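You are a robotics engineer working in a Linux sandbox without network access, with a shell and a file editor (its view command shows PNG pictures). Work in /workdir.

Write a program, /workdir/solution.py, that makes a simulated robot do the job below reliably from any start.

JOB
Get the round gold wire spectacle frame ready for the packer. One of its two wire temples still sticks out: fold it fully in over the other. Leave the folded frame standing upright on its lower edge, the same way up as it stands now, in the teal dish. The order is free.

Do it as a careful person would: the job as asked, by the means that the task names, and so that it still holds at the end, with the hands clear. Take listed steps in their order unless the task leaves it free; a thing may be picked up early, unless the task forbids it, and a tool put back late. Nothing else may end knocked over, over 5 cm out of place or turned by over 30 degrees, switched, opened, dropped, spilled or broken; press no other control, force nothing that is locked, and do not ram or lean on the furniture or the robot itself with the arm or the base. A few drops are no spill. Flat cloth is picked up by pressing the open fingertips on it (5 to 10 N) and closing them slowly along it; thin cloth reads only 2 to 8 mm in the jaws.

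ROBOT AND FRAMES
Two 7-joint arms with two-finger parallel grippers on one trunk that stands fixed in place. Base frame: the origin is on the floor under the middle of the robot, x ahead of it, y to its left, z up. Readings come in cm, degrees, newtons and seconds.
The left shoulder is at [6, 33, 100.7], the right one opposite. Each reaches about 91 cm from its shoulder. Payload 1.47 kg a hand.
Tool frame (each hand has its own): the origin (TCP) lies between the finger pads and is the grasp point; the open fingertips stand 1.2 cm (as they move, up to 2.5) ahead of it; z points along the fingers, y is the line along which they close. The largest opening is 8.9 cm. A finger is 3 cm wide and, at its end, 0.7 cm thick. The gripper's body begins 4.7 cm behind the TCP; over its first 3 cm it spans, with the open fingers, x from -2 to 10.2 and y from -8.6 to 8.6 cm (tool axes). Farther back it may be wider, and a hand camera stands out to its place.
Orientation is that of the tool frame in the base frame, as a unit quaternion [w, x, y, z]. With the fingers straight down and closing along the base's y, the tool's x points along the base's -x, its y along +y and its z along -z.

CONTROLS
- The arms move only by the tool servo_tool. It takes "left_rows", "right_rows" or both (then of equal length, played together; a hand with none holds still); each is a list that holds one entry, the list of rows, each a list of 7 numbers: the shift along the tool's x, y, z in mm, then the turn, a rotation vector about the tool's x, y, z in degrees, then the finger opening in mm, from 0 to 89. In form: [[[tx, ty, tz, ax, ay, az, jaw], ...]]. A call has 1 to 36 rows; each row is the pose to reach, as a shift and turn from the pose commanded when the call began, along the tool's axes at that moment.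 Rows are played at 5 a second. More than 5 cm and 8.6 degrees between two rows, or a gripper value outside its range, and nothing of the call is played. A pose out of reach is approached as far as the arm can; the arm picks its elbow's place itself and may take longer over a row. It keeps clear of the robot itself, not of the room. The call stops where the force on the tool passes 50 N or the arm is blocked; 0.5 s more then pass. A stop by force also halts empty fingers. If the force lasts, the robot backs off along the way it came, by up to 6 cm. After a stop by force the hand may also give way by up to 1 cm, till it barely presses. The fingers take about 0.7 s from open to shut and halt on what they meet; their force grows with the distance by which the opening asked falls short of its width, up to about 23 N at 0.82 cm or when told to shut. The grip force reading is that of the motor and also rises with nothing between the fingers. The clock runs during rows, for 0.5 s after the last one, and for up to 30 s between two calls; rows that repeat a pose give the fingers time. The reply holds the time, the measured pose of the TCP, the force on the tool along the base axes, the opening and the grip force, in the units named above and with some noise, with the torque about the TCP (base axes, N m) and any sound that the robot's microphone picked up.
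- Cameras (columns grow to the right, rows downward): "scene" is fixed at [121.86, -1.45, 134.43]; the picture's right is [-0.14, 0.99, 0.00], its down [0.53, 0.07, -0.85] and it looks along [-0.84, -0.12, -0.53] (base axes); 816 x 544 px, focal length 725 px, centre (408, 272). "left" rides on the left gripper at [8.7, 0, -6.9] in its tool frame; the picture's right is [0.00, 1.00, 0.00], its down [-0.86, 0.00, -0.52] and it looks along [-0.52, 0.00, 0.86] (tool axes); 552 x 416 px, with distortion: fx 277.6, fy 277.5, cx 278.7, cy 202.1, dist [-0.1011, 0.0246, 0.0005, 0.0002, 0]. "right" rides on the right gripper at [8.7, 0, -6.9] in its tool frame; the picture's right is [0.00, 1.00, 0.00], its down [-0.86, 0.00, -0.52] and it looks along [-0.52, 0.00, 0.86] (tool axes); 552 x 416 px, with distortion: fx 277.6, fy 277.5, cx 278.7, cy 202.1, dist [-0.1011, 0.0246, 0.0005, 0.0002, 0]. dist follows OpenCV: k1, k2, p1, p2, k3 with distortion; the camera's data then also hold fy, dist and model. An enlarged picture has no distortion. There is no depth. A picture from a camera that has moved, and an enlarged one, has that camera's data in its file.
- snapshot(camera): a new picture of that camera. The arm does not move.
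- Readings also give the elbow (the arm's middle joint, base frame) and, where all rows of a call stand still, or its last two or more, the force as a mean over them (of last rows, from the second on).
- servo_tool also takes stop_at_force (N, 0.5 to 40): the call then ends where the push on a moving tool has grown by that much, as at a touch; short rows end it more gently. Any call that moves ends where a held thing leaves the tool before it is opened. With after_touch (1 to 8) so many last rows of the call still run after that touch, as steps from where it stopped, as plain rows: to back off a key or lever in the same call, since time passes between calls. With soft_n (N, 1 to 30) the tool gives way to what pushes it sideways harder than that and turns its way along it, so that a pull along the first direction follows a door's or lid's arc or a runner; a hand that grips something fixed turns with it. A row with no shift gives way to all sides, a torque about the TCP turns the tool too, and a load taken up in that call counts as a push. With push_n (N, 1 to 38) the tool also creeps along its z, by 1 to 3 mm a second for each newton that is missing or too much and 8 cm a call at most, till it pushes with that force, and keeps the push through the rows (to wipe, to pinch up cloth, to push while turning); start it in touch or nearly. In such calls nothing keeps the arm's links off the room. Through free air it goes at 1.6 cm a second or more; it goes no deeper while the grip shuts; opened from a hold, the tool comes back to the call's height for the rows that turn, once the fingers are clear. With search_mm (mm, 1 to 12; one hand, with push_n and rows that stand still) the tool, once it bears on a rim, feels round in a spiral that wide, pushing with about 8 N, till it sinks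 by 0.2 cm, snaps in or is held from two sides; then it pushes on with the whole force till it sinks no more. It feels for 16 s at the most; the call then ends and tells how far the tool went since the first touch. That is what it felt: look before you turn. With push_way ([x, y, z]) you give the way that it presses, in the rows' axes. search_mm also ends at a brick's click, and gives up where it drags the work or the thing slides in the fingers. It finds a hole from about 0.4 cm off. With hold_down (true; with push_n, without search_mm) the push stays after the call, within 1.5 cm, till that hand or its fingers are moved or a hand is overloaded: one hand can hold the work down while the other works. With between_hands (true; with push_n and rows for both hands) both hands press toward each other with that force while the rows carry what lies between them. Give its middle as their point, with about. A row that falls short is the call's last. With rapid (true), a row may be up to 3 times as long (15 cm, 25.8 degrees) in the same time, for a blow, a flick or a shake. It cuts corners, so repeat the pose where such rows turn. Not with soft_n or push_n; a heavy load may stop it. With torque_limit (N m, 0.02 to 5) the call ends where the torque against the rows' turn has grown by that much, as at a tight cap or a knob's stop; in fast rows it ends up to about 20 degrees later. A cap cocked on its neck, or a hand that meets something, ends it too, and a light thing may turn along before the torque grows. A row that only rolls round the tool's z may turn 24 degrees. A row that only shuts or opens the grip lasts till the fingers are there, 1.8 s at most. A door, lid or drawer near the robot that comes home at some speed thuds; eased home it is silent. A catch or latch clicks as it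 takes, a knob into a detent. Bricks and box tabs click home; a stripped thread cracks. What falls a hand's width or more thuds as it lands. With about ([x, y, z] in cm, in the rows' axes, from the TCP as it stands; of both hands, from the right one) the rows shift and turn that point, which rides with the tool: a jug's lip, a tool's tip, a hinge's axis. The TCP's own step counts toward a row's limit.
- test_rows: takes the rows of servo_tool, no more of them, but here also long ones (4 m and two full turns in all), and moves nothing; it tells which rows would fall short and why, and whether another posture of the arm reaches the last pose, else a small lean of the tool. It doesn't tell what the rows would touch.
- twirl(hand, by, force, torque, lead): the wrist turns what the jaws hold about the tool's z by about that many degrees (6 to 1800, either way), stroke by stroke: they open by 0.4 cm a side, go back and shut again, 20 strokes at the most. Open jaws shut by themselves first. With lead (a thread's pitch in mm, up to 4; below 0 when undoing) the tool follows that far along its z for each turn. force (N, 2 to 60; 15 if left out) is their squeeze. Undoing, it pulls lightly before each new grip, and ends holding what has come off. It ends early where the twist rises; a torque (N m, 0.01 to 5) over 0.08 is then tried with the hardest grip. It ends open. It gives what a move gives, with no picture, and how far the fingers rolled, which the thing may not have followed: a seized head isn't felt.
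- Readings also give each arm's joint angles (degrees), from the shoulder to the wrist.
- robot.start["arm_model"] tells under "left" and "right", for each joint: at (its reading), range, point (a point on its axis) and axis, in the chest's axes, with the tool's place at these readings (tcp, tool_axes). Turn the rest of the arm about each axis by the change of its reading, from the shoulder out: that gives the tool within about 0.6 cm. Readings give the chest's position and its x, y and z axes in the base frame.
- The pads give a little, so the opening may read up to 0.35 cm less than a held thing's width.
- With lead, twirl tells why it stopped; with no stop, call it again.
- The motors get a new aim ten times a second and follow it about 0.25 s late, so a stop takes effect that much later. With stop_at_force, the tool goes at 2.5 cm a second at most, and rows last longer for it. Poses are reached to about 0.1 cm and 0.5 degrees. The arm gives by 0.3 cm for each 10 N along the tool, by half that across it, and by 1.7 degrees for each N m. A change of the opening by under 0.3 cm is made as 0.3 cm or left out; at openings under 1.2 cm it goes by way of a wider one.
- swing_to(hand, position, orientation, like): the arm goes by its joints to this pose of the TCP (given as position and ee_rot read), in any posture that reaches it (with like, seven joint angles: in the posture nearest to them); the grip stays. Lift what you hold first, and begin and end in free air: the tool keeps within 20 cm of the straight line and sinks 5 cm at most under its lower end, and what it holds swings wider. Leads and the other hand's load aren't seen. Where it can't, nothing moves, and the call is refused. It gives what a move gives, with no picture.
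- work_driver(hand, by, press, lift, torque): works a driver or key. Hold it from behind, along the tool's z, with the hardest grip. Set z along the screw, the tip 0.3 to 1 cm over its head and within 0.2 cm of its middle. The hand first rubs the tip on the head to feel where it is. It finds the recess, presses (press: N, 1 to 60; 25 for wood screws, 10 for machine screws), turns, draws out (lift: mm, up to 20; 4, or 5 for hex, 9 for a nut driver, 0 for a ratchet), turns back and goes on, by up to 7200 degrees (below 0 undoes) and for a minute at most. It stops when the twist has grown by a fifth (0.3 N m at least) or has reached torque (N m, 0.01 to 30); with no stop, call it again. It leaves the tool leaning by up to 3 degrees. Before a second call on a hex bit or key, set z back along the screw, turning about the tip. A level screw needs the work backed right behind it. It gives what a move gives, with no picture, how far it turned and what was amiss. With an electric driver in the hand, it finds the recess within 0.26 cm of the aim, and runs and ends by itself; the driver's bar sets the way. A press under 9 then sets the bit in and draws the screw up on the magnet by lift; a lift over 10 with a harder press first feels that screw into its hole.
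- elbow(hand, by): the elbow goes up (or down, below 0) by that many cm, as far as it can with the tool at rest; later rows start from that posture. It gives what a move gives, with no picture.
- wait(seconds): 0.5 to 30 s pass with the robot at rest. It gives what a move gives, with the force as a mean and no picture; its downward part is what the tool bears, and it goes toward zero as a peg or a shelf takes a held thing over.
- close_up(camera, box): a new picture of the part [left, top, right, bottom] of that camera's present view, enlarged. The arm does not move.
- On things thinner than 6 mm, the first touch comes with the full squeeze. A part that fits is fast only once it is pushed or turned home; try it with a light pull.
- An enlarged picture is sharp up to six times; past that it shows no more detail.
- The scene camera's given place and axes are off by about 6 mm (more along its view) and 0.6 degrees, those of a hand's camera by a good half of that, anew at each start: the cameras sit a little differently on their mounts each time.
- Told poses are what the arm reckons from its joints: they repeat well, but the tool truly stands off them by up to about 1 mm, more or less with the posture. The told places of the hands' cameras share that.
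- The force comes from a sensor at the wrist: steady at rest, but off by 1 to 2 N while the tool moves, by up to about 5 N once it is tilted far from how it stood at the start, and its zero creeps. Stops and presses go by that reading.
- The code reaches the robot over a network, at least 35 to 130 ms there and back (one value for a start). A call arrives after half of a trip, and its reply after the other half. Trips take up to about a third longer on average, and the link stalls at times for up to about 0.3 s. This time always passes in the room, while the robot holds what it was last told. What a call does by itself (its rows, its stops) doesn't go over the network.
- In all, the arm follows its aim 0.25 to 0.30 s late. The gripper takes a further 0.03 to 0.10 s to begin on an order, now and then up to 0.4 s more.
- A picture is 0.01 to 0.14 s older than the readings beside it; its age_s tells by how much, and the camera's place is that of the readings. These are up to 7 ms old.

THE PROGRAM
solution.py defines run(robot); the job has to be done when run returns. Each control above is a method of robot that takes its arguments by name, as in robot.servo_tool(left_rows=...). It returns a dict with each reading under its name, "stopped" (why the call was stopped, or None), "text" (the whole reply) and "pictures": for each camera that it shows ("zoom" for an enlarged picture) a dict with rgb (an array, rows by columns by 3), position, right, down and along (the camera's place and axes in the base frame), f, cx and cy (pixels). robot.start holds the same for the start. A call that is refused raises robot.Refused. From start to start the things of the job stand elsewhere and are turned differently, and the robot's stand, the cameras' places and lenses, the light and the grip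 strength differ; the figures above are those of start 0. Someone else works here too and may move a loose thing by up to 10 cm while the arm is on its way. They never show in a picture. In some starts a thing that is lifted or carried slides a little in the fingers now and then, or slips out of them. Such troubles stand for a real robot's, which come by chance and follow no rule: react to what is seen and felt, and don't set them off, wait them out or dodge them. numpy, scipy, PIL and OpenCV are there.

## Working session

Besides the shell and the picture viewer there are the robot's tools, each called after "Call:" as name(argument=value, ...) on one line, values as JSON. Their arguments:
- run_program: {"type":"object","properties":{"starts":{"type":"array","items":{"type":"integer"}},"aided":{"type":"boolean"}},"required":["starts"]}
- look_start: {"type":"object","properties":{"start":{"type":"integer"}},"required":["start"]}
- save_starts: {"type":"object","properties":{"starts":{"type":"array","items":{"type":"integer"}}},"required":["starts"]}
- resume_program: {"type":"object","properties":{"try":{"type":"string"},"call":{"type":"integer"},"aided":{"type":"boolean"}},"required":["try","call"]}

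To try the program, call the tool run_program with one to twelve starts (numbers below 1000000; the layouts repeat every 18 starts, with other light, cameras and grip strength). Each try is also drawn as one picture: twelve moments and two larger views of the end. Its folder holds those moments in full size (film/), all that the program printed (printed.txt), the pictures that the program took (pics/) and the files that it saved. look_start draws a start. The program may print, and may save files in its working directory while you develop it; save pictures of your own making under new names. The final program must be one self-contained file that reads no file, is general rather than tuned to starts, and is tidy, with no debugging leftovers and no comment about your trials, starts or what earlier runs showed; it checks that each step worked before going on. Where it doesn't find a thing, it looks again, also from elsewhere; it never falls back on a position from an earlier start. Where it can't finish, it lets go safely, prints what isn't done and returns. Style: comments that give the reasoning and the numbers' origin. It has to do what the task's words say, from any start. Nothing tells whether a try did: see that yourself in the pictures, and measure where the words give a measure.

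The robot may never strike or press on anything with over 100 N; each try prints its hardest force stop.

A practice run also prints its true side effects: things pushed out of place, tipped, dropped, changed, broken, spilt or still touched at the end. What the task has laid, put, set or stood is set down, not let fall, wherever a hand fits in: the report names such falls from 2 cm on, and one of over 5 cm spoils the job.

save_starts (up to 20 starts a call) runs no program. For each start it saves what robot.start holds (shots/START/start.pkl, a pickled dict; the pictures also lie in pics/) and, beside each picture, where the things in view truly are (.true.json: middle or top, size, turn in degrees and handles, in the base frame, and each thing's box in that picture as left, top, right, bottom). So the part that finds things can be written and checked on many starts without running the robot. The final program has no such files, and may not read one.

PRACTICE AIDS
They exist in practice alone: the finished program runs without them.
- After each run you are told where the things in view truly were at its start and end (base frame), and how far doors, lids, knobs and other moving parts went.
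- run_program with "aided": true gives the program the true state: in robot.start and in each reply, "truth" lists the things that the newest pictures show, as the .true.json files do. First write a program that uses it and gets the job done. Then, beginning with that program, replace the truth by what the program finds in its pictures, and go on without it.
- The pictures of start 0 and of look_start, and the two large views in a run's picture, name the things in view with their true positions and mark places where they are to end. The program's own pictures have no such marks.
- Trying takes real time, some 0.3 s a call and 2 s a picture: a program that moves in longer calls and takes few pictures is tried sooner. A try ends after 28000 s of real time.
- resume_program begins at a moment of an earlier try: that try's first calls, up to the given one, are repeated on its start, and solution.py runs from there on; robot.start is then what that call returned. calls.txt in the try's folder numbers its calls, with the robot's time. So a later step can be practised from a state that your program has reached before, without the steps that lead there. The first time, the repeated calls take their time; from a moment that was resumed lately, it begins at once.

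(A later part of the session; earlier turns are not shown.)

```bash
cd /workdir; cat src/d_arms.py src/e_plan.py
```

```text
# -------------------------------------------------------------------------------------------- arms

SHOULDER = {"left": np.array([6, 33, 100.7]), "right": np.array([6, -33, 100.7])}
OUTWARD = {"left": 1, "right": -1}
OTHER = {"left": "right", "right": "left"}
FINGERS_DOWN = np.diag([-1.0, 1, -1, 1])
CAMERA_ON_TOOL = pose_at([8.7, 0, -6.9], [-0.518, 0, 0.855], Y)
TIP = 2.5               # nearly shut fingertips stand this far ahead of the TCP
FINGER_HALF = 1.5       # half a finger's width
WIDE = 89               # the largest opening

# Longest row, in cm and degrees. Rows play at 5 a second and may be 5 cm and 8.6 degrees at most.
BRISK, STEADY, CREEP = (4.0, 7.5), (1.2, 4.0), (0.12, 1.0)


def hand_points(opening):
    """Points along the hand's edges in the tool's axes: fingers, knuckles, body with wrist, the
    box on its back and the camera. Sizes are from the task and from pictures of the hand."""
    inner = opening / 20
    edges = [[(1.5, inner, TIP), (1.5, inner + 0.7, TIP), (1.5, inner + 1.5, 0.9), (1.5, inner + 1.5, -2),
              (2, inner + 4.2, -4.7), (2, inner + 4.2, -7)],
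             [(0, inner, TIP), (0, inner + 0.7, TIP)],
             [(3.5, 0, -5), (3.5, 5, -5), (3.5, 5, -17), (5, 5, -22), (5, 5, -30)]]
    points = [polyline(edge, 1.5) * [x, y, 1] for edge in edges for x, y in product((1, -1), repeat=2)]
    for y in (1.8, -1.8):
        points.append(polyline([(-6, y, -9), (-6, y, -14)], 2.5))
        points.append(polyline([(7, y, -6), (12, y, -6), (12, y, -11.5)], 2.5))
    return np.concatenate(points)


def wrist_of(tools):
    return tools[..., :3, 3] - 24.7 * tools[..., :3, 2]


def posture(side, tools):
    """How far the arm is stretched (64.9 cm at most) and about how far its last joint is rolled
    (175 degrees at most) at these tool poses. From the robot's arm model: the last joint's axis
    leaves the wrist 24.7 cm behind the TCP, and passes the wrist's centre at 7.6 cm."""
    def dot(a, b):
        return np.sum(a * b, -1, keepdims=True)

    along, across = tools[..., :3, 2], tools[..., :3, 0]
    reach = wrist_of(tools) - SHOULDER[side]
    stretch = np.linalg.norm(reach - 7.6 * unit(reach - dot(reach, along) * along), axis=-1)
    # Unrolled, the camera sits on the side away from the shoulder, and leans as the tool does.
    away = unit(reach * [1, 1, 0])
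    away = away - dot(away, along) / (1.001 - along[..., 2:]) * (along - Z)
    roll = np.arctan2(dot(np.cross(away, across), along), dot(away, across))
    return stretch, np.degrees(roll[..., 0])


def effort(side, tools):
    """A cost that grows towards the arm's limits, and is infinite close to them."""
    stretch, roll = posture(side, tools)
    cost = (np.maximum(stretch - 55, 0) / 3) ** 2 + (np.maximum(np.abs(roll) - 80, 0) / 25) ** 2
    return np.where((stretch < 63) & (np.abs(roll) < 140), cost, np.inf)


def yaw_and_lean(tool):
    """Split a tool's orientation into a turn about the vertical and a lean from fingers-down."""
    upright = tool @ FINGERS_DOWN
    *_, z, w = Rotation.from_matrix(upright[:3, :3]).as_quat()
    yaw = 2 * np.degrees(np.arctan2(z, w))
    return yaw, turn_of(turn(-yaw * Z) @ upright)


def between(side, start, goal, pace, about=np.zeros(3), roll=0.0):
    """Tool poses from start to goal that take the tool's point `about` in a straight line. The
    hand turns the way round that keeps its last joint, now near `roll`, from its stops."""
    (yaw, lean), (end_yaw, end_lean) = yaw_and_lean(start), yaw_and_lean(goal)
    roll += wrap(posture(side, start)[1] - roll)
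    swing = wrap(end_yaw - yaw)
    swing -= 360 * round((posture(side, goal)[1] - roll + swing) / 360)
    first, last = carried(start, about)[0], carried(goal, about)[0]
    angle = abs(swing) + np.linalg.norm(end_lean - lean)
    count = int(max(np.linalg.norm(last - first) / pace[0], angle / pace[1])) + 1
    t = np.arange(1, count + 1)[:, None] / count
    return (shift(first + t * (last - first)) @ turn((yaw + t * swing) * Z)
            @ turn(lean + t * (end_lean - lean)) @ FINGERS_DOWN @ shift(-about))


def through(side, stops, pace, about=np.zeros(3)):
    return np.concatenate([between(side, a, b, pace, about) for a, b in zip(stops, stops[1:])])


def looking(eye, target, top_towards):
    """The tool pose that puts the hand's camera at `eye` and aims it at `target`."""
    along = np.subtract(target, eye)
    return pose_at(eye, along, np.cross(along, top_towards)) @ inverse(CAMERA_ON_TOOL)


class Rig:
    """The robot, with its latest readings."""

    def __init__(self, robot):
        self.robot, self.readings = robot, robot.start
        self.opening = {side: min(WIDE, 10 * self.width(side)) for side in SHOULDER}

    def tool(self, side):
        w, x, y, z = self.readings[side + "_ee_rot"]
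        pose = shift(self.readings[side + "_position"])
        pose[:3, :3] = Rotation.from_quat([x, y, z, w]).as_matrix()
        return pose

    def width(self, side):
        return self.readings[side + "_grip_width"]

    def holds(self, side):
        """Shut on nothing, the jaws read 0; on a bare lens, 0.3 cm."""
        return self.opening[side] == 0 and self.width(side) > 0.12

    def way_to(self, side, goal, pace):
        roll = -OUTWARD[side] * self.readings[side + "_joint angles"][6]
        return between(side, self.tool(side), goal, pace, roll=roll)

    def rows(self, side, poses):
        steps = inverse(self.tool(side)) @ poses
        rows = np.column_stack([10 * steps[:, :3, 3], turn_of(steps), np.full(len(steps), self.opening[side])])
        return {side + "_rows": [rows.tolist()]}

    def reaches(self, side, poses):
        """Whether the robot itself expects the arm to get through these poses from where it is."""
        some = poses[np.unique(np.linspace(0, len(poses) - 1, 36).astype(int))]
        try:
            return "fall short" not in self.robot.test_rows(**self.rows(side, some))["text"]
        except self.robot.Refused:      # too long a way to be tested in one piece
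            return True

    def play(self, side, poses, **options):
        """Move through poses. Returns why the move was stopped, or None."""
        for first in range(0, len(poses), 34):
            part = poses[first:first + 34]
            # The last pose is repeated, so that the arm has caught up when it is read.
            self.readings = self.robot.servo_tool(**self.rows(side, np.concatenate([part, part[-1:]])), **options)
            if self.readings["stopped"]:
                return self.readings["stopped"]
        return None

    def follow(self, side, poses, **options):
        """Move through poses, where nothing should be in the way."""
        stopped = self.play(side, poses, **options)
        if stopped or not is_near(self.tool(side), poses[-1]):
            raise Setback(f"the {side} hand did not arrive: {stopped or 'out of reach'}")

    def go(self, side, goal, pace, **options):
        self.follow(side, self.way_to(side, goal, pace), **options)

    def feel(self, side, poses):
        """Creep through poses until something resists. Returns whether it did."""
        return bool(self.play(side, poses, stop_at_force=2.5))

    def move_jaws(self, side, openings):
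        self.opening[side] = float(openings[-1])
        rows = [[0] * 6 + [float(opening)] for opening in [*openings, openings[-1]]]
        self.readings = self.robot.servo_tool(**{side + "_rows": [rows]})

    def picture(self, camera):
        return View(camera, self.robot.snapshot(camera=camera)["pictures"][camera])

    def sights(self, views, place, radius):
        """The wire within `radius` of a place, enlarged, from those cameras that show some of it.
        The cameras must still stand as they did for the views."""
        sights = []
        for view in views:
            middle, half = view.pixels(place), radius * view.pixels_per_cm(place)
            low, high = np.maximum(middle - half, 0), np.minimum(middle + half, view.size)
            if np.all(high - low > 0.6 * np.minimum(half, view.size)):
                reply = self.robot.close_up(camera=view.camera, box=[int(edge) for edge in (*low, *high)])
                sights.append(WireView(View(view.camera, reply["pictures"]["zoom"]), place))
        return [sight for sight in sights if sight.length > 10]


# ---------------------------------------------------------------------------------------- planning

APPROACH = 7.0          # a grasp is approached, and left, from this far back along the fingers
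HOVER = 0.4             # the frame is held this far over the bench while it is folded
# Ways to carry, tried in turn: height over the bench and sideways margin. The first just clears
# the dish's rim, so that a frame that slips has not far to fall; the last clears all that is mapped.
CARRIES = ((3.2, 1.0), (3.2, 0.2), (10.5, 0.2))
# How the folding hand may be set: its lean away from the holding one, and its camera's side.
PUSHES = ((20, 1), (30, 1), (37, 1), (42, -1))

# `tool` is the tool's pose in the frame's axes; `pushes` are those that the grasp leaves room for.
Grasp = namedtuple("Grasp", "side tool opening cost pushes")
Plan = namedtuple("Plan", "grasp stops folds")


def pushing(push, angles):
    """Tool poses in the frame's axes whose shut fingertips stand behind the temple at these
    angles, 5.3 cm from the hinge, with their leading corner 0.9 cm below the wire."""
    lean, flip = push
    sin, cos = np.sin(np.radians(lean)), np.cos(np.radians(lean))
    back = sin * X + cos * Z
    swung = turn(-np.asarray(angles, float)[:, None] * Z)
    out, behind = -swung[:, :3, 0], swung[:, :3, 1]
    stand_off = FINGER_HALF / cos * np.abs(behind[:, :1]) + 1.1 * np.abs(behind[:, 1:2])
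    depth = (0.9 + FINGER_HALF * sin) / cos
    places = HINGE + 5.3 * out + stand_off * behind + (TIP - depth) * back
    return shift(places) @ pose_at([0, 0, 0], -back, flip * X)


def leaves_room(tool, push):
    """Whether the two hands stay 2 cm apart, at every height, at the end of the fold."""
    holder, pusher = carried(tool, hand_points(10)), carried(pushing(push, [SHUT])[0], hand_points(0))
    apart = pusher[:, None] - holder
    return apart[np.abs(apart[..., 2]) < 1.5, 0].min() > 2


def lens_grasps(angle):
    """The ways to pinch a lens by its faces from the frame's upper side."""
    wire = wire_points(angle)
    for lens, tilt, flip, depth in product((-1, 1), range(-45, 46, 10), (1, -1), (1.6, 1.1)):
        # A positive tilt puts the wrist outwards. On the folded side the fingers sit 0.5 cm
        # outwards, where the bent end of the other temple comes to lie below them.
        back = np.array([lens * np.sin(np.radians(tilt)), 0, np.cos(np.radians(tilt))])
        tip = LENS * [lens, 1, 1] - (0.5 * X if lens < 0 else 0) + (2.1 - depth) * back
        tool = pose_at(tip + TIP * back, -back, flip * X)
        local = carried(inverse(tool), wire)
        pinched = (np.abs(local[:, 0]) < FINGER_HALF + 0.3) & (local[:, 2] < TIP + 0.3)
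        low, high = local[pinched, 1].min(), local[pinched, 1].max()
        if high - low > 3:              # the open temple runs through the fingers' way
            continue
        tool = tool @ shift((low + high) / 2 * Y)
        # Lens and folded temple together give the pads the firmest seat; the temple that moves is
        # better left unsqueezed.
        cost = (tilt / 35) ** 4 + (lens > 0) + 3 * (depth < 1.5) + 5 * pinched[len(RIGID):].any()
        pushes = [push for push in PUSHES if lens < 0 and tilt > 0 and depth > 1.5 and leaves_room(tool, push)]
        for side in SHOULDER:
            yield Grasp(side, tool, 10 * (high - low) + 22, cost, pushes)


def backed_off(tool):
    return tool @ shift(-APPROACH * Z)


def levelled(pose):
    """The upright pose with the same heading and the same middle."""
    return shift(carried(pose, MIDDLE)[0]) @ turn(heading_of(pose) * Z) @ shift(-MIDDLE)


def pivot(grasp):
    """The frame's middle in the tool's axes."""
    return carried(inverse(grasp.tool), MIDDLE)[0]


class Planner:
    """Chooses a grasp, a spot to take the frame to and a way there. A cost says how strained the
    arms would be, and is infinite for what is out of reach or would touch something."""

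    def __init__(self, bench, random):
        self.bench, self.random = bench, random

    def hand_is_clear(self, tools, opening, margin=0.6, above=0.4):
        points = carried(tools, hand_points(opening))
        # Instruments overhang the back of the bench, higher up than the map reaches.
        overhang = (points[..., 2] > self.bench.top + 20) & (self.bench.behind_edge(points) > 31)
        return (self.bench.headroom(points, margin) > above) & ~overhang.any(-1)

    def passes_over(self, tools):
        """Whether an open hand gets through these poses, higher than the frame stands."""
        points = carried(tools, hand_points(WIDE))
        low = (points[..., 2] < self.bench.top + 5) & (self.bench.behind_edge(points) > 0)
        return self.hand_is_clear(tools, WIDE).all() and not low.any()

    def hand_cost(self, side, tools, opening):
        costs = effort(side, tools)
        within = np.isfinite(costs)
        costs[within] += np.where(self.hand_is_clear(tools[within], opening), 0, np.inf)
        return costs

    def holding_cost(self, grasp, spots):
        """The cost of going in to this grasp, or out of it, with the frame at each of the spots."""
        ways = spots[:, None] @ grasp.tool @ shift(-np.linspace(0, APPROACH, 4)[:, None] * Z)
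        return self.hand_cost(grasp.side, ways, grasp.opening).max(1)

    def push_costs(self, grasp, spots):
        """For each of a grasp's pushes, the other hand's cost of folding at each of the spots."""
        costs = []
        for push in grasp.pushes:
            sweep = pushing(push, np.arange(0, OPEN + 16, 21))
            tools = shift(HOVER * Z) @ spots[:, None] @ np.concatenate([sweep, backed_off(sweep[[0, -1]])])
            # The arms must not cross: each wrist stays on its own side.
            apart = OUTWARD[grasp.side] * (wrist_of(spots @ grasp.tool) - wrist_of(tools[:, 0]))[:, 1]
            cost = np.where(apart > 16, np.maximum(28 - apart, 0) / 5 + push[0] / 20 - 1, np.inf)
            cost += effort(OTHER[grasp.side], tools).max(1)
            within = np.isfinite(cost)
            cost[within] += np.where(self.hand_is_clear(tools[within], 0).all(1), 0, np.inf)
            costs.append(cost)
        return np.array(costs)

    def dish_spots(self):
        """Upright poses of the folded frame near the middle of the dish, and their costs."""
        dish = moved_to(self.bench.dish, [*self.bench.dish[:2, 3], self.bench.top])
        offsets, yaws = [0 * X, X, -X, Y, -Y], np.arange(0, 360, 10)
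        spots = np.array([dish @ shift(1.5 * offset + DISH_FLOOR * Z) @ turn(yaw * Z) @ shift(-0.5 * Y)
                          for offset, yaw in product(offsets, yaws)])
        inside = outside_dish(dish, carried(spots, wire_points(SHUT))).max(-1) < -1.6
        return spots[inside], np.repeat([0, 1.5, 1.5, 1.5, 1.5], len(yaws))[inside]

    def bench_spots(self, frame):
        """Upright poses with bare bench under the frame and its temple's sweep, and the costs of
        the way there. The frame's own place is among them if it qualifies."""
        bench = self.bench
        places = [[np.polyval(bench.edge, y) + depth, y, bench.top]
                  for depth, y in product(range(5, 24, 3), range(-36, 37, 3))]
        spots = (shift(places)[:, None] @ turn(np.arange(0, 360, 15)[:, None] * Z)).reshape(-1, 4, 4)
        here = levelled(frame.pose)
        spots = np.concatenate([spots, [moved_to(here, [*here[:2, 3], bench.top])]])
        swept = np.concatenate([RIGID[::12]] + [temple_points(angle)[::-9] for angle in range(10, 101, 15)])
        spots = spots[bench.is_bare(carried(spots, swept), 1.5)]
        distance = np.linalg.norm(spots[:, :2, 3] - here[:2, 3], axis=1)
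        turned = np.abs(wrap(heading_of(spots) - heading_of(here)))
        return spots, distance / 15 + turned / 90 + (distance + turned > 0.1)

    def route(self, frame, grasp, spot, carry):
        """The stops, as frame poses, of a clear way for the held frame to just over a spot, or
        None. It is lifted as it is and levelled, then turned on the way, or after a detour."""
        height, margin = carry
        if np.allclose(spot[:2], levelled(frame.pose)[:2], atol=0.02) and tilt_of(frame.pose) < 8:
            return [frame.pose]
        lifted = shift((self.bench.top + height + MIDDLE[2] - carried(frame.pose, MIDDLE)[0, 2]) * Z) @ frame.pose
        level, over = levelled(lifted), moved_to(spot, [*spot[:2, 3], self.bench.top + height])
        way = over[:3, 3] - level[:3, 3]
        for detour in ([], [shift(way) @ level], [shift(way * Y) @ level], [shift(-way * X) @ over]):
            stops = [lifted, level, *detour, over]
            tools = through(grasp.side, np.array(stops) @ grasp.tool, (2.0, 8.0), pivot(grasp))
            wire = carried(tools @ inverse(grasp.tool), wire_points(frame.angle)[::3])
            if (np.isfinite(effort(grasp.side, tools)).all() and self.bench.headroom(wire, margin).min() > 0.3
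                    and self.hand_is_clear(tools, 10, margin).all()):
                return [frame.pose] + stops
        return None

    def ranked(self, frame, options):
        """Plans, best first, from options (grasp, spots, their costs, whether to fold there). A
        little chance in the order keeps a second attempt from repeating the first."""
        candidates = []
        for grasp, spots, costs, folds in options:
            costs = costs + self.random.uniform(0, 0.5, len(costs))
            # Near neighbours tend to fail alike, so the list thins out as it goes down.
            order = costs.argsort()[[rank for rank in (0, 1, 2, 4, 7, 12, 20, 32, 50) if rank < len(costs)]]
            candidates += [(costs[i], grasp, spots[i], folds) for i in order if np.isfinite(costs[i])]
        candidates.sort(key=lambda candidate: candidate[0])
        for carry, (_, grasp, spot, folds) in product(CARRIES, candidates[:120]):
            stops = self.route(frame, grasp, spot, carry)
            if stops:
                yield Plan(grasp, np.array(stops), folds)

    def into_dish(self, frame, grasp):
        spots, costs = self.dish_spots()
        turned = np.abs(wrap(heading_of(spots) - heading_of(frame.pose)))
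        return grasp, spots, grasp.cost + costs + turned / 90 + self.holding_cost(grasp, spots), False

    def plans(self, frame, folded):
        """Plans for a frame that is not held. With one grasp the job may be finished: a folded frame
        goes into the dish, an open one first to a spot where the other hand folds it. Failing
        that, it is set down on a spot where such a grasp can be taken."""
        spots, way_costs = self.bench_spots(frame)
        dish_spots, dish_costs = self.dish_spots()
        options, takes, onward = [], [], np.full(len(spots), np.inf)
        for grasp in lens_grasps(frame.angle):
            take = grasp._replace(cost=grasp.cost + self.holding_cost(grasp, frame.pose[None])[0])
            can_take, can_finish = np.isfinite(take.cost), folded or grasp.pushes
            if not (can_take or can_finish):
                continue
            holding = self.holding_cost(grasp, spots)
            if can_take:
                takes.append((take, holding))
            if can_finish:
                rest = holding + np.min(dish_costs + self.holding_cost(grasp, dish_spots))
                if not folded:
                    within = np.isfinite(rest)
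                    rest[within] += self.push_costs(grasp, spots[within]).min(0)
                onward = np.minimum(onward, grasp.cost + rest)
                if can_take:
                    options.append(self.into_dish(frame, take) if folded
                                   else (take, spots, take.cost + way_costs + rest, True))
        # Setting the frame down and taking it anew costs as much as a rather strained reach.
        onward = np.where(way_costs > 0.5, way_costs + onward + 4, np.inf)
        return self.ranked(frame, options + [(take, spots, take.cost + holding + onward, False)
                                             for take, holding in takes])
```

```bash
cd /workdir; cat src/f_job.py; cat dev/hooks.py dev/build.sh dev/ed.py dev/tr.py dev/t3.py dev/t4.py
```

```text
# ----------------------------------------------------------------------------------------- the job

ROUNDS = 12
FOLDED = SHUT + 3       # the pictures give the temple's angle to about a degree
UPRIGHT = 12            # folded, the frame leans back a few degrees onto the tips of its temples


def survey_pose(side, elsewhere=0):
    """High over the bench's front, looking inwards along it, with the hand leaning outwards."""
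    outward, y = OUTWARD[side], {"left": 32, "right": -48}[side]
    aside = np.array([(0, 0, 0), (-7, -8, 0), (4, 8, -3), (-4, 12, 2)][elsewhere % 4]) * [1, outward, 1]
    return looking([52, y, 122] + aside, [57, y - 25 * outward, 80], -outward * Y)


def rest_pose(side):
    """Out of the other arm's way, with the bench still in view."""
    return shift([-13, 6 * OUTWARD[side], 0]) @ survey_pose(side)


def middle_of(frame):
    return carried(frame.pose, wire_points(frame.angle)).mean(0)


def still_to_do(frame, dish):
    in_dish = (outside_dish(dish, carried(frame.pose, wire_points(frame.angle))).max() < 0
               and abs(frame.pose[2, 3] - dish[2, 3] - DISH_FLOOR) < 2)
    return [fault for fault, fine in (("the temple is not folded in", frame.angle < FOLDED),
                                      ("the frame is not in the dish", in_dish),
                                      ("the frame is not upright", tilt_of(frame.pose) < UPRIGHT)) if not fine]


class Job:
    def __init__(self, robot):
        self.rig = Rig(robot)
        self.random = np.random.default_rng(0)
        self.bench = self.planner = None
        self.fit = None         # the latest fit of the free frame, which also knows the cameras' errors
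        self.grasp = None       # while the frame is held: how, and its temple's angle
        self.angle = OPEN
        self.misses = 0         # surveys that did not find the things
        self.missing = ["the frame and the dish were not found"]

    def run(self):
        for rounds_left in range(ROUNDS, -1, -1):
            try:
                views = self.survey()
                self.missing = still_to_do(self.fit.frame, self.bench.dish)
                if not self.missing:
                    print("Done: the folded frame stands upright in the dish.")
                    return
                if rounds_left:
                    self.work(views)
            except (Setback, self.rig.robot.Refused) as setback:
                print(f"Setback: {setback}")
                self.let_go()
        print("Not done: " + "; ".join(self.missing) + ".")

    def work(self, views):
        self.look_closer(views)
        folded = self.fit.frame.angle < FOLDED
        plan = self.choose(self.planner.plans(self.fit.frame, folded), taking=True)
        planned_top = self.bench.top
        self.take(plan.grasp)
        self.carry(shift((self.bench.top - planned_top) * Z) @ plan.stops)
        if plan.folds:
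            self.lower(plan.stops[-1])
            self.fold()
        if plan.folds or outside_dish(self.bench.dish, plan.stops[-1][:3, 3]) < 0:
            self.bring_over_dish()
        self.lower(self.held().pose)
        self.release()

    # ----- looking

    def survey(self):
        """Find the dish, map the bench and find the frame; from other places after a miss."""
        rig = self.rig
        for side in SHOULDER:
            self.travel(side, survey_pose(side, self.misses))
        views = [rig.picture(camera) for camera in CAMERA_ERROR]
        dish = find_dish(views)
        if dish is not None:
            self.set_bench(Bench(views, dish))
            for place in likely_places(views, self.bench):
                sights = rig.sights(views, place, 14)
                if len(sights) > 1:
                    self.fit = search_frame(sights, place)
                    if self.fit.is_good():
                        return views
        self.misses += 1
        raise Setback("the dish is not in view" if dish is None else "the frame is not in view")

    def set_bench(self, bench):
        self.bench, self.planner = bench, Planner(bench, self.random)

    def look_closer(self, views):
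        """One more view, from nearer and turned a quarter round: it fills in the map around the
        frame, and tells the camera's mounting error from the frame's place."""
        place = middle_of(self.fit.frame)
        side = "left" if place[1] > 5 else "right"
        eye = [max(place[0] - 14, 48), place[1] + 5 * OUTWARD[side], self.bench.top + 34]
        self.travel(OTHER[side], rest_pose(OTHER[side]))
        self.travel(side, looking(eye, place - 4 * X, X))
        view = self.rig.picture(side)
        self.confirm(view)
        dish = find_dish(views + [view], self.bench.top_under(self.fit.frame))
        self.set_bench(Bench(views + [view], self.bench.dish if dish is None else dish))
        self.bench.forget(self.fit.frame)

    def confirm(self, view):
        """Add a view of the free frame to its fit. All views must agree, or it has been moved."""
        before = self.fit.frame
        sights = self.rig.sights([view], middle_of(before), 12)
        self.fit = Fit(self.fit.sights + sights, before).settle()
        if (not sights or min(self.fit.agreement(sights[0])) < 0.55 or not self.fit.is_good()
                or np.linalg.norm(middle_of(self.fit.frame) - middle_of(before)) > 1.5):
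            raise Setback("the frame is not where it was seen")

    def held(self):
        """The frame in the hand, by the latest knowledge of how it sits there."""
        if not self.rig.holds(self.grasp.side):
            raise Setback("the frame is not in the fingers")
        return Frame(self.rig.tool(self.grasp.side) @ inverse(self.grasp.tool), self.angle)

    def look_at_held(self):
        """See how the frame sits in the fingers now, in case it slid, and how its temple stands.
        Returns whether the pictures told."""
        rig, expected = self.rig, self.held()
        sights = rig.sights([rig.picture(camera) for camera in CAMERA_ERROR], middle_of(expected), 12)
        fit = Fit(sights, expected, self.fit).settle()
        seen = fit.is_good() and np.linalg.norm(fit.frame.pose[:3, 3] - expected.pose[:3, 3]) < 3
        if seen:
            self.grasp = self.grasp._replace(tool=inverse(fit.frame.pose) @ rig.tool(self.grasp.side))
            self.angle = fit.frame.angle
        return seen

    # ----- moving

    def travel(self, side, goal):
        """Bring an empty hand, opened wide, to a pose in free air: straight if that is clear, else
        by way of the air over the bench's front edge."""
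        rig, bench = self.rig, self.bench
        start = rig.tool(side)
        if is_near(start, goal):
            return
        stops = [goal]
        if bench:
            leave, arrive = (moved_to(pose, [min(pose[0, 3], np.polyval(bench.edge, pose[1, 3]) + 5), pose[1, 3],
                                             max(pose[2, 3], bench.top + 20)]) for pose in (start, goal))
            for stops in ([goal], [arrive, goal], [leave, goal], [leave, arrive, goal]):
                if self.planner.passes_over(through(side, [start] + stops, BRISK)):
                    break
        rig.opening[side] = WIDE
        for stop in stops:
            rig.go(side, stop, BRISK)

    def choose(self, plans, taking=False):
        """The first plan that the robot's own check of its reach lets through."""
        for plan in islice(plans, 25):
            grasp = plan.grasp
            stops = [stop @ grasp.tool for stop in plan.stops]
            stops = [self.rig.tool(grasp.side)] + [backed_off(stops[0])] * taking + stops
            if self.rig.reaches(grasp.side, through(grasp.side, stops, BRISK)):
                return plan
        raise Setback("no clear way to move the frame was found")

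    def take(self, grasp):
        rig, side = self.rig, grasp.side
        self.travel(OTHER[side], rest_pose(OTHER[side]))
        self.travel(side, backed_off(self.fit.frame.pose @ grasp.tool))
        self.confirm(rig.picture(side))
        self.bench.top = self.bench.top_under(self.fit.frame)
        tool = self.fit.frame.pose @ grasp.tool
        rig.opening[side] = grasp.opening
        rig.go(side, backed_off(tool), STEADY)
        rig.go(side, tool, STEADY, stop_at_force=5)
        # The frame weighs a few grams: closing slowly lets it slide to the middle, not topple.
        rig.move_jaws(side, [*np.arange(grasp.opening - 4, grasp.opening - 19, -4), 0])
        self.grasp, self.angle = grasp, self.fit.frame.angle
        self.held()

    def carry(self, stops):
        grasp = self.grasp
        if len(stops) > 1:
            stops = [self.rig.tool(grasp.side), *(stops[1:] @ grasp.tool)]
            self.rig.follow(grasp.side, through(grasp.side, stops, STEADY, pivot(grasp)))
            self.look_at_held()

    def lower(self, over):
        """Level the frame and let it down under this pose until it is felt to touch."""
        rig, side = self.rig, self.grasp.side
        spot = levelled(over)
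        floor = self.bench.top + max(self.bench.around(spot[:3, 3], 0)[0], 0)
        high = min(floor + 1.3, self.held().pose[2, 3])
        above, below = (moved_to(spot, [*spot[:2, 3], z]) @ self.grasp.tool for z in (high, floor - 1.6))
        rig.go(side, above, STEADY, stop_at_force=5)
        touched = rig.feel(side, rig.way_to(side, below, CREEP))
        self.held()
        if not touched:
            raise Setback("the frame found nothing to stand on")

    def fold(self):
        """Sweep the temple in with the other hand, until it is felt and seen to be at its stop."""
        rig, holder, pusher = self.rig, self.grasp.side, OTHER[self.grasp.side]
        costs = self.planner.push_costs(self.grasp, self.held().pose[None])[:, 0]
        push = self.grasp.pushes[costs.argmin()]
        rig.go(holder, shift(HOVER * Z) @ rig.tool(holder), STEADY)
        self.travel(pusher, backed_off(self.held().pose @ pushing(push, [self.angle + 15])[0]))
        self.look_at_held()
        for _ in range(3):
            # The hinge turns with next to no force, so the first resistance is its stop. The creep
            # covers what the frame's and the fingers' places may be off by.
            pose = self.held().pose
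            sweep = pose @ pushing(push, np.arange(max(self.angle + 15, SHUT + 20), SHUT + 12, -4))
            rig.move_jaws(pusher, [0])
            rig.go(pusher, backed_off(sweep[0]), BRISK)
            rig.go(pusher, sweep[0], STEADY, stop_at_force=5)
            if not rig.play(pusher, sweep, stop_at_force=4):
                rig.feel(pusher, pose @ pushing(push, np.arange(SHUT + 12, SHUT - 12, -1.2)))
            clear = shift(0.7 * pose[:3, 1]) @ rig.tool(pusher)
            rig.go(pusher, clear, STEADY)
            rig.go(pusher, backed_off(clear), STEADY)
            rig.move_jaws(pusher, [WIDE])
            if not self.look_at_held():
                self.angle = SHUT       # unseen for now; the survey at the end checks it
            if self.angle < FOLDED - 1:
                self.travel(pusher, rest_pose(pusher))
                return
        raise Setback("the temple does not fold in fully")

    def bring_over_dish(self):
        """Carry the frame over the middle of the dish, following the dish if it has been moved."""
        for _ in range(3):
            views = [self.rig.picture(camera) for camera in CAMERA_ERROR]
            dish = find_dish(views, self.bench.top)
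            if dish is not None:
                self.bench.put_dish(dish)
            frame = self.held()
            if outside_dish(self.bench.dish, carried(frame.pose, wire_points(SHUT))).max() < -1.0:
                return
            self.carry(self.choose(self.planner.ranked(frame, [self.planner.into_dish(frame, self.grasp)])).stops)
        raise Setback("the frame did not get over the dish")

    def release(self):
        """Open just enough, since one finger may sit between the temples, and draw back."""
        rig, side = self.rig, self.grasp.side
        self.grasp = None
        rig.move_jaws(side, [max(14, 10 * rig.width(side) + 4)])
        rig.go(side, backed_off(rig.tool(side)), (0.7, 4.0))

    def let_go(self):
        """After a setback: draw empty hands back, and set down what is held on the bare bench."""
        rig, failures = self.rig, (Setback, self.rig.robot.Refused)
        holder = self.grasp.side if self.grasp and rig.holds(self.grasp.side) else None
        for side in SHOULDER:
            if side != holder and self.bench and rig.tool(side)[2, 3] < self.bench.top + 10:
                with suppress(*failures):
                    rig.go(side, backed_off(rig.tool(side)), STEADY)
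        if holder:
            with suppress(*failures):
                self.travel(OTHER[holder], rest_pose(OTHER[holder]))
                frame = self.held()
                spots, costs = self.planner.bench_spots(frame)
                costs += self.planner.holding_cost(self.grasp, spots)
                self.carry(self.choose(self.planner.ranked(frame, [(self.grasp, spots, costs, False)])).stops)
            with suppress(*failures):
                self.lower(self.held().pose)
            with suppress(*failures):
                self.release()
        self.grasp = None


def run(robot):
    Job(robot).run()


# ======================= development hooks =======================
import pickle,time,traceback
np.set_printoptions(suppress=True,linewidth=200)
_L=open('log.txt','w'); _S={'r':None,'n':0,'truth':{},'job':None}
def log(*a): print(f"[{_S['r']['time'] if _S['r'] else 0:6.1f} #{_S['n']}]",*a,file=_L,flush=True)
class Proxy:
    def __init__(s,r): s._r=r; s.start=r.start; s.Refused=r.Refused; _S['r']=r.start; _S['truth']=truth_of(r.start)
    def __getattr__(s,name):
        def call(**kw):
            try: r=getattr(s._r,name)(**kw)
            except s._r.Refused as e: log('REFUSED',name,e); raise
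            _S['n']+=1
            if 'time' in r: _S['r']=r
            T=truth_of(r); old=true_frame(_S['truth']); _S['truth']={**_S['truth'],**T}; _S['fresh']=T
            if name=='test_rows' and 'fall short' in r['text']: log('  test_rows',r['text'][:200])
            if r.get('pictures'): pickle.dump({'pictures':r['pictures'],'truth':r.get('truth')},open(f"p{_S['n']:03d}.pkl",'wb'))
            if name=='servo_tool':
                h='left' if 'left_rows' in kw else 'right'; t=true_frame(T); j=_S['job']; rel=''
                if t is not None:
                    rel=f"fr={np.round(t[0][:3,3],1)} yaw={heading_of(t[0]):.0f} tilt={tilt_of(t[0]):.0f} th={t[1]}"
                    if j.grasp:
                        w,x,y,z=r[j.grasp.side+'_ee_rot']; P=shift(r[j.grasp.side+'_position']); P[:3,:3]=Rotation.from_quat([x,y,z,w]).as_matrix()
                        G=inverse(t[0])@P; rel+=f" tip={np.round(carried(G,TIP*Z)[0],1)} z={np.round(G[:3,2],2)}"
                log(f"  {h[0]} n={len(kw[h+'_rows'][0])} {r[h+'_position']} w={r[h+'_grip_width']} F={r[h+'_contact_force']} q7={r[h+'_joint angles'][6]:.0f} {rel}",('STOP '+r['stopped'][:110]) if r['stopped'] else '',r.get('sound',''))
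            return r
        return call
def gs(g): return f"{g.side} lens{np.sign(g.tool[0,3]):+.0f} tilt{np.degrees(np.arctan2(-g.tool[0,2],-g.tool[2,2])):.0f} flip{np.sign(g.tool[0,0]):+.0f} open{g.opening:.0f} c{g.cost:.1f} {g.pushes}"
def _wrap(cls,name,after=None):
    f=getattr(cls,name)
    def g(self,*a,**k):
        if not after: log(name.upper())
        try: r=f(self,*a,**k)
        except Setback as e:
            if name in('work','survey'): log('SETBACK',e)
            raise
        if after: log(name.upper(),after(self,r))
        return r
    setattr(cls,name,g)
for n in('work','take','carry','lower','fold','bring_over_dish','release','let_go'): _wrap(Job,n)
def _dish(j):
    d=_S['truth'].get('washed dish'); return d and np.round(j.bench.dish[:3,3]+[0,0,1.1]-d['centre'],1)
_wrap(Job,'survey',lambda j,r:f"dish err {_dish(j)} todo {still_to_do(j.fit.frame,j.bench.dish)} th={j.fit.frame.angle:.1f} tilt={tilt_of(j.fit.frame.pose):.1f}")
_wrap(Job,'choose',lambda j,p:f"{gs(p.grasp)} folds={p.folds} stops={len(p.stops)} to {np.round(p.stops[-1][:3,3],1)} yaw {heading_of(p.stops[-1]):.0f}")
_wrap(Fit,'is_good',lambda f,r:f"{r} {frame_err(f.frame,_S['truth'])} {[(s.view.camera[0],)+tuple(np.round(f.agreement(s),2).tolist()) for s in f.sights]}")
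_wrap(Bench,'put_dish',lambda b,r:f"{np.round(b.dish[:3,3],1)} {heading_of(b.dish):.0f}")
def run(robot):
    j=_S['job']=Job(Proxy(robot))
    try: j.run()
    except Exception: log(traceback.format_exc()); raise
    finally:
        t=true_frame(_S['truth']); d=_S['truth'].get('washed dish')
        if t and d: log('END',f"th={t[1]} tilt={tilt_of(t[0]):.1f} off={np.round(t[0][:3,3]-d['centre']+[0,0,1.1],1)}")
#!/bin/sh
cd /workdir
cat src/[a-z]_*.py > my/clean.py
if [ "$1" = clean ]; then cp my/clean.py solution.py; else cat my/clean.py dev/tr.py dev/hooks.py $1 > solution.py; fi
python3 -c "import ast;ast.parse(open('solution.py').read())" && wc -l solution.py
class Ed:
    def __init__(s,p): s.p='/workdir/src/'+p if '/' not in p else p; s.s=open(s.p).read()
    def rep(s,a,b):
        assert s.s.count(a)==1,(s.s.count(a),a)
        s.s=s.s.replace(a,b); open(s.p,'w').write(s.s)
    def between(s,a,b,new):
        i=s.s.index(a); j=s.s.index(b,i) if b else len(s.s); s.s=s.s[:i]+new+s.s[j:]; open(s.p,'w').write(s.s)
import numpy as np
from scipy.spatial.transform import Rotation as _R
def truth_of(r): return {t['name']:t for t in r.get('truth',[])}
def true_frame(T):
    if 'left temple' not in T or 'round spectacle frame' not in T: return None
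    L=T['left temple']; f=T['round spectacle frame']; z=-np.array(L['axis'],float); z/=np.linalg.norm(z)
    x=np.array(L['pivot'])-f['centre']-1.0*z; x-=z*(x@z); x/=np.linalg.norm(x); x=_R.from_rotvec(-z*np.arctan2(.5,6.6)).apply(x)
    P=np.eye(4); P[:3,:3]=np.column_stack([x,np.cross(z,x),z]); P[:3,3]=np.array(f['centre'])-2.2*z
    return P,L['now']
def frame_err(fr,T):
    t=true_frame(T)
    if t is None: return 'no truth'
    d=np.linalg.inv(t[0])@fr.pose; m=d[:3,:3]@[0,0,2.2]+d[:3,3]-[0,0,2.2]
    return f"dp={np.round(m,2)} dr={np.round(_R.from_matrix(d[:3,:3]).as_rotvec(degrees=True),1)} th={fr.angle:.1f}/{t[1]}"
import pickle,glob,time,sys
exec(''.join(open(f'/workdir/src/{n}.py').read() for n in('a_geometry','b_frame','c_vision','d_arms','e_plan')))
from tr import *
np.set_printoptions(suppress=True,linewidth=200)
maps=[]
def gs(g): return f"{g.side} lens{np.sign(g.tool[0,3]):+.0f} tilt{np.degrees(np.arctan2(-g.tool[0,2],-g.tool[2,2])):.0f} flip{np.sign(g.tool[0,0]):+.0f} open{g.opening:.0f} c{g.cost:.1f}"
for f in sorted(glob.glob('/workdir/runs/00[78]_start*/survey.pkl')):
    s=pickle.load(open(f,'rb')); T=truth_of(s['start']); t0=time.time()
    V=[View(c,s[c]) for c in('left','right','scene')]
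    d=find_dish(V); b=Bench(V,d); P=likely_places(V,b)
    c=np.array(T['round spectacle frame']['centre'])
    S=[WireView(View(c_,s['z'+c_]),P[0]) for c_ in('left','right','scene')]; S=[x for x in S if x.length>6]
    fit=search_frame(S,P[0]); t3=time.time()
    print(f[14:26],[np.round(p-c,0)[:2].tolist() for p in P],frame_err(fit.frame,T),round(fit.score(),2),[round(x.length) for x in S])
    b.forget(fit.frame); pl=next(Planner(b,np.random.default_rng(0)).plans(fit.frame,False),None)
    print('    ',pl and (gs(pl.grasp),pl.folds,len(pl.stops),np.round(pl.stops[-1][:3,3],1),round(heading_of(pl.stops[-1]))),round(time.time()-t3,1))
    im=cv2.applyColorMap(np.uint8(np.clip(b.height,0,10)*25),cv2.COLORMAP_JET); im[np.isposinf(b.height)]=255; im[np.isneginf(b.height)]=0
    for T_,col in [(fit.frame.pose,(255,0,255))]+([(pl.stops[-1],(0,255,0))] if pl else []):
        for p in carried(T_,wire_points(fit.frame.angle)): im[tuple(np.clip((p[:2]-b.CORNER)/b.CELL,0,[179,339]).astype(int))]=col
    maps.append(im[30:160,40:260][::-1,::-1])
cv2.imwrite('/workdir/my/a.png',cv2.resize(np.vstack([np.hstack(maps[i:i+3]) for i in(0,3,6)]),None,fx=2,fy=2,interpolation=0))
import pickle,glob,time,sys
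exec(''.join(open(f'/workdir/src/{n}.py').read() for n in('a_geometry','b_frame','c_vision','d_arms','e_plan')))
from tr import *
np.set_printoptions(suppress=True,linewidth=200)
def gs(g): return f"{g.side} lens{np.sign(g.tool[0,3]):+.0f} tilt{np.degrees(np.arctan2(-g.tool[0,2],-g.tool[2,2])):.0f} flip{np.sign(g.tool[0,0]):+.0f} open{g.opening:.0f} c{g.cost:.1f}"
for f in sys.argv[1:]:
    s=pickle.load(open(f'/workdir/runs/{f}/survey.pkl','rb')); T=truth_of(s['start'])
    V=[View(c,s[c]) for c in('left','right','scene')]
    d=find_dish(V,80.); b=Bench(V,d); fr=Frame(*true_frame(T)); b.forget(fr); pl=Planner(b,np.random.default_rng(0)); print(b.edge,b.top_under(fr))
    for g in lens_grasps(90):
        t=fr.pose@g.tool
        if g.side=='right' and g.tool[0,3]>0:
            P=carried(t,hand_points(g.opening)); low=P[P[:,2]<80.4]
            print(gs(g),np.round(posture('right',t)),np.round(t[:3,2],2),'max x of low pts',np.round(low[low[:,0].argmax()],1))
```

```bash
cd /workdir; ls runs/007_start35 runs/007_start35/pics shots/35 shots/35/pics; cat shots/35/pics/*scene*.true.json | head -c 3500; python3 dev/t4.py 007_start35 2>&1 | head -50
```

```text
runs/007_start35:
calls.txt
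film
film.png
pics
printed.txt
solution.py
survey.pkl

runs/007_start35/pics:
000_left.json
000_left.png
000_right.json
000_right.png
000_scene.json
000_scene.png
004_left.json
004_left.png
005_zoom.json
005_zoom.png
006_right.json
006_right.png
007_zoom.json
007_zoom.png
008_scene.json
008_scene.png
009_zoom.json
009_zoom.png

shots/35:
pics
start.pkl

shots/35/pics:
000_left.json
000_left.png
000_left.true.json
000_right.json
000_right.png
000_right.true.json
000_scene.json
000_scene.png
000_scene.true.json
{"time_s": 0.0, "things": [{"name": "left temple", "centre": [52.0, -19.6, 72.0], "handles": [[51.8, -20.0, 73.5]], "moves": "turns", "axis": [0.6, 0.77, -0.22], "pivot": [52.8, -18.9, 80.4], "now": 90.0, "shut_open": [8.0, 90.0], "box": [419, 297, 429, 358]}, {"name": "round spectacle frame", "centre": [58.6, -22.1, 80.5], "size": [13.4, 1.2, 4.4], "yaw": 142.0, "tilt": 77, "foot_top_z": [79.4, 81.7], "box": [362, 265, 422, 300]}, {"name": "washed dish", "centre": [68.0, 7.0, 81.1], "size": [18.0, 20.0, 2.2], "yaw": 0.0, "tilt": 0, "foot_top_z": [80.0, 82.2], "box": [202, 335, 365, 449]}, {"name": "right temple", "centre": [57.0, -21.2, 80.1], "handles": [[57.6, -22.7, 80.3]], "moves": "turns", "axis": [-0.6, -0.77, 0.22], "pivot": [63.1, -27.1, 80.2], "now": -0.0, "shut_open": [0.0, 90.0]}, {"name": "glasses case lid", "centre": [66.0, -45.0, 84.8], "handles": [[62.3, -45.0, 83.0]], "moves": "turns", "axis": [0.0, 1.0, 0.0], "pivot": [69.4, -45.0, 82.8], "now": -0.0, "shut_open": [0.0, 100.0], "box": [345, 178, 391, 228]}, {"name": "glasses case", "centre": [66.0, -45.0, 81.4], "size": [16.6, 6.6, 2.8], "yaw": -90.0, "tilt": 0, "foot_top_z": [80.0, 82.8], "box": [346, 195, 391, 240]}, {"name": "parts scale tare button", "centre": [78.3, 15.5, 84.5], "handles": [[77.8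, 15.5, 84.5]], "moves": "slides", "axis": [1.0, 0.0, 0.0], "now": -0.0, "shut_open": [0.0, 0.4], "box": [186, 395, 198, 413]}, {"name": "white inner box", "centre": [64.0, 10.8, 64.8], "size": [17.0, 7.5, 5.5], "yaw": -90.0, "tilt": 0, "foot_top_z": [62.1, 67.6]}]}[-0.00271882 55.05832276] 79.92588931207969
right lens+1 tilt-45 flip+1 open33 c3.7 [ 51. 168.] [-0.13  0.98 -0.14] max x of low pts [ 64.3 -52.6  79.4]
right lens+1 tilt-45 flip+1 open33 c6.7 [ 51. 167.] [-0.13  0.98 -0.14] max x of low pts [ 64.4 -53.1  79.5]
right lens+1 tilt-45 flip-1 open33 c3.7 [ 51. -12.] [-0.13  0.98 -0.14] max x of low pts [ 69.3 -33.2  78.8]
right lens+1 tilt-45 flip-1 open33 c6.7 [ 51. -13.] [-0.13  0.98 -0.14] max x of low pts [ 69.3 -33.7  78.8]
right lens+1 tilt-35 flip+1 open33 c2.0 [ 46. 175.] [ 0.04  0.99 -0.17] max x of low pts [ 61.  -32.5  80. ]
right lens+1 tilt-35 flip+1 open33 c5.0 [ 46. 174.] [ 0.04  0.99 -0.17] max x of low pts [ 61.  -33.   80.1]
right lens+1 tilt-35 flip-1 open33 c2.0 [46. -5.] [ 0.04  0.99 -0.17] max x of low pts [ 67.1 -29.9  78.6]
right lens+1 tilt-35 flip-1 open33 c5.0 [46. -6.] [ 0.04  0.99 -0.17] max x of low pts [ 67.1 -30.4  78.7]
right lens+1 tilt-25 flip+1 open31 c1.3 [  41. -178.] [ 0.21  0.96 -0.19] max x of low pts [ 58.9 -33.2  80.4]
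right lens+1 tilt-25 flip+1 open31 c4.3 [  41. -178.] [ 0.21  0.96 -0.19] max x of low pts [ 57.2 -29.2  80.1]
right lens+1 tilt-25 flip-1 open31 c1.3 [41.  2.] [ 0.21  0.96 -0.19] max x of low pts [ 65.3 -31.7  79.1]
right lens+1 tilt-25 flip-1 open31 c4.3 [41.  2.] [ 0.21  0.96 -0.19] max x of low pts [ 65.2 -32.2  79.2]
right lens+1 tilt-15 flip+1 open31 c1.0 [  36. -170.] [ 0.38  0.9  -0.21] max x of low pts [ 56.8 -21.3  79. ]
right lens+1 tilt-15 flip+1 open31 c4.0 [  36. -170.] [ 0.38  0.9  -0.21] max x of low pts [ 56.6 -21.7  79.1]
right lens+1 tilt-15 flip-1 open31 c1.0 [36. 10.] [ 0.38  0.9  -0.21] max x of low pts [ 63.2 -33.2  79.7]
right lens+1 tilt-15 flip-1 open31 c4.0 [36. 10.] [ 0.38  0.9  -0.21] max x of low pts [ 63.  -33.6  79.8]
right lens+1 tilt-5 flip+1 open31 c1.0 [  32. -160.] [ 0.53  0.82 -0.22] max x of low pts [ 56.6 -21.5  79.1]
right lens+1 tilt-5 flip+1 open31 c4.0 [  32. -161.] [ 0.53  0.82 -0.22] max x of low pts [ 56.4 -21.9  79.2]
right lens+1 tilt-5 flip-1 open31 c1.0 [32. 20.] [ 0.53  0.82 -0.22] max x of low pts [ 60.9 -34.2  80.2]
right lens+1 tilt-5 flip-1 open31 c4.0 [32. 19.] [ 0.53  0.82 -0.22] max x of low pts [ 60.6 -34.7  80.3]
right lens+1 tilt5 flip+1 open31 c1.0 [  29. -149.] [ 0.67  0.71 -0.22] max x of low pts [ 56.4 -21.6  79.1]
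right lens+1 tilt5 flip+1 open31 c4.0 [  29. -149.] [ 0.67  0.71 -0.22] max x of low pts [ 56.1 -22.   79.2]
right lens+1 tilt5 flip-1 open31 c1.0 [29. 31.] [ 0.67  0.71 -0.22] max x of low pts [ 56.4 -21.6  79.1]
right lens+1 tilt5 flip-1 open31 c4.0 [29. 31.] [ 0.67  0.71 -0.22] max x of low pts [ 56.1 -22.   79.2]
right lens+1 tilt15 flip+1 open31 c1.0 [  27. -135.] [ 0.78  0.58 -0.22] max x of low pts [ 56.2 -21.7  79.2]
right lens+1 tilt15 flip+1 open25 c4.0 [  27. -136.] [ 0.78  0.58 -0.22] max x of low pts [ 55.9 -21.9  79.9]
right lens+1 tilt15 flip-1 open31 c1.0 [27. 45.] [ 0.78  0.58 -0.22] max x of low pts [ 56.2 -21.7  79.2]
right lens+1 tilt15 flip-1 open25 c4.0 [27. 44.] [ 0.78  0.58 -0.22] max x of low pts [ 55.9 -21.9  79.9]
right lens+1 tilt25 flip+1 open25 c1.3 [  27. -118.] [ 0.88  0.44 -0.21] max x of low pts [ 56.  -21.7  79.8]
right lens+1 tilt25 flip+1 open25 c4.3 [  26. -119.] [ 0.88  0.44 -0.21] max x of low pts [ 55.5 -21.9  79.9]
right lens+1 tilt25 flip-1 open25 c1.3 [27. 62.] [ 0.88  0.44 -0.21] max x of low pts [ 56.  -21.7  79.8]
right lens+1 tilt25 flip-1 open25 c4.3 [26. 61.] [ 0.88  0.44 -0.21] max x of low pts [ 55.5 -21.9  79.9]
right lens+1 tilt35 flip+1 open25 c2.0 [  27. -100.] [ 0.94  0.28 -0.19] max x of low pts [ 55.7 -21.7  79.8]
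right lens+1 tilt35 flip+1 open25 c5.0 [  26. -100.] [ 0.94  0.28 -0.19] max x of low pts [ 55.2 -21.8  79.9]
right lens+1 tilt35 flip-1 open25 c2.0 [27. 80.] [ 0.94  0.28 -0.19] max x of low pts [ 55.7 -21.7  79.8]
right lens+1 tilt35 flip-1 open25 c5.0 [26. 80.] [ 0.94  0.28 -0.19] max x of low pts [ 55.2 -21.8  79.9]
```

Call:
look_start(start=17)

```text
time: 0.0
left_position: [37.88, 9.84, 110.9]
left_ee_rot: [-0.001, 0.001, 1.0, 0.001]
left_contact_force: [0.0, 0.0, 0.0]
left_wrist_torque: [0.0, 0.0, 0.0]
left_grip_width: 8.88
left_finger_force: 0.1
left_joint angles: [50.2, -16.1, -11.8, 109.8, -3.3, 86.1, -141.0]
left_elbow: [4.79, 36.11, 130.3]
right_position: [48.59, -42.55, 104.18]
right_ee_rot: [0.0, 0.0, 1.0, 0.0]
right_contact_force: [0.0, 0.0, 0.0]
right_wrist_torque: [0.0, 0.0, 0.0]
right_grip_width: 8.88
right_finger_force: 0.1
right_joint angles: [-60.1, -11.7, 43.2, 113.5, 8.3, 75.2, 160.4]
right_elbow: [8.01, -29.29, 130.19]
chest position: [-0.01, 0.01, 100.7]
chest axes: [[1.0, -0.0002, 0.0], [0.0002, 1.0, 0.0], [0.0, 0.0, 1.0]]
pictures: runs/010_start17/pics/000_scene.png, runs/010_start17/pics/000_right.png, runs/010_start17/pics/000_left.png
```

View /workdir/runs/010_start17/pics/000_scene.png

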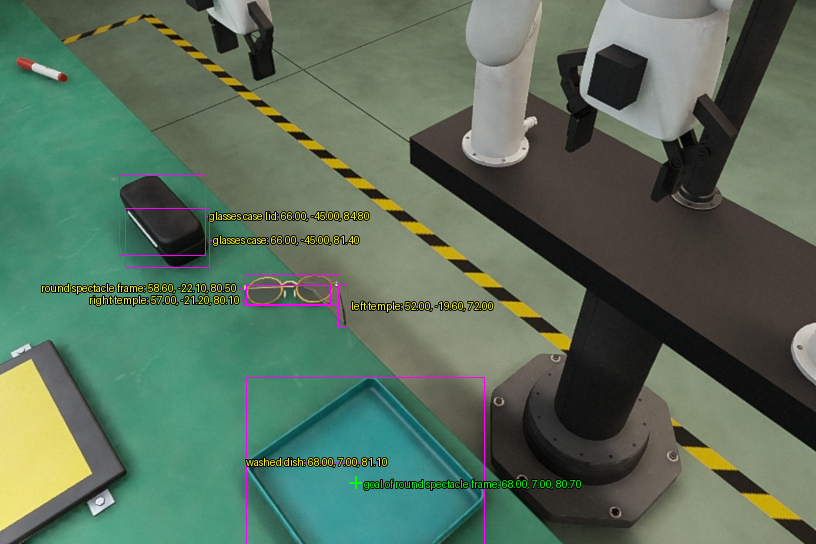

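View /workdir/runs/007_start35/pics/007_zoom.png

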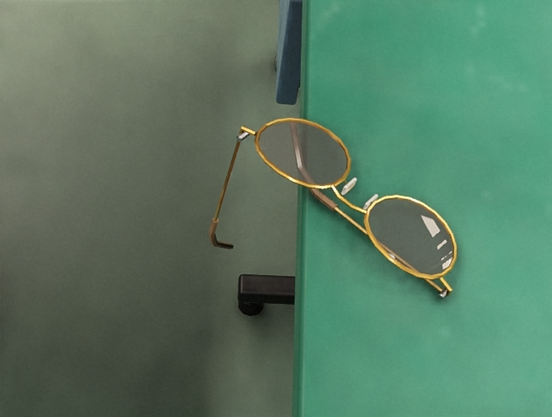

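View /workdir/runs/007_start35/pics/006_right.png

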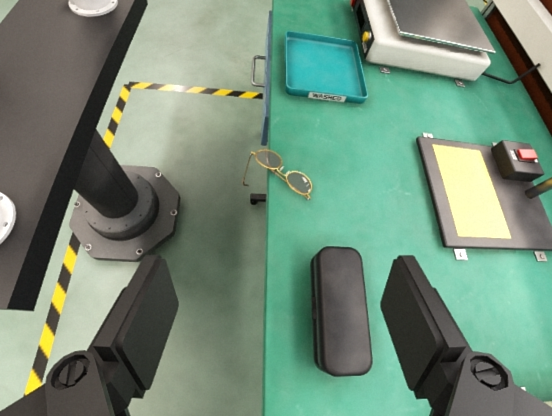

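```bash
cd /workdir; dev/build.sh
```

```text
1229 solution.py
```

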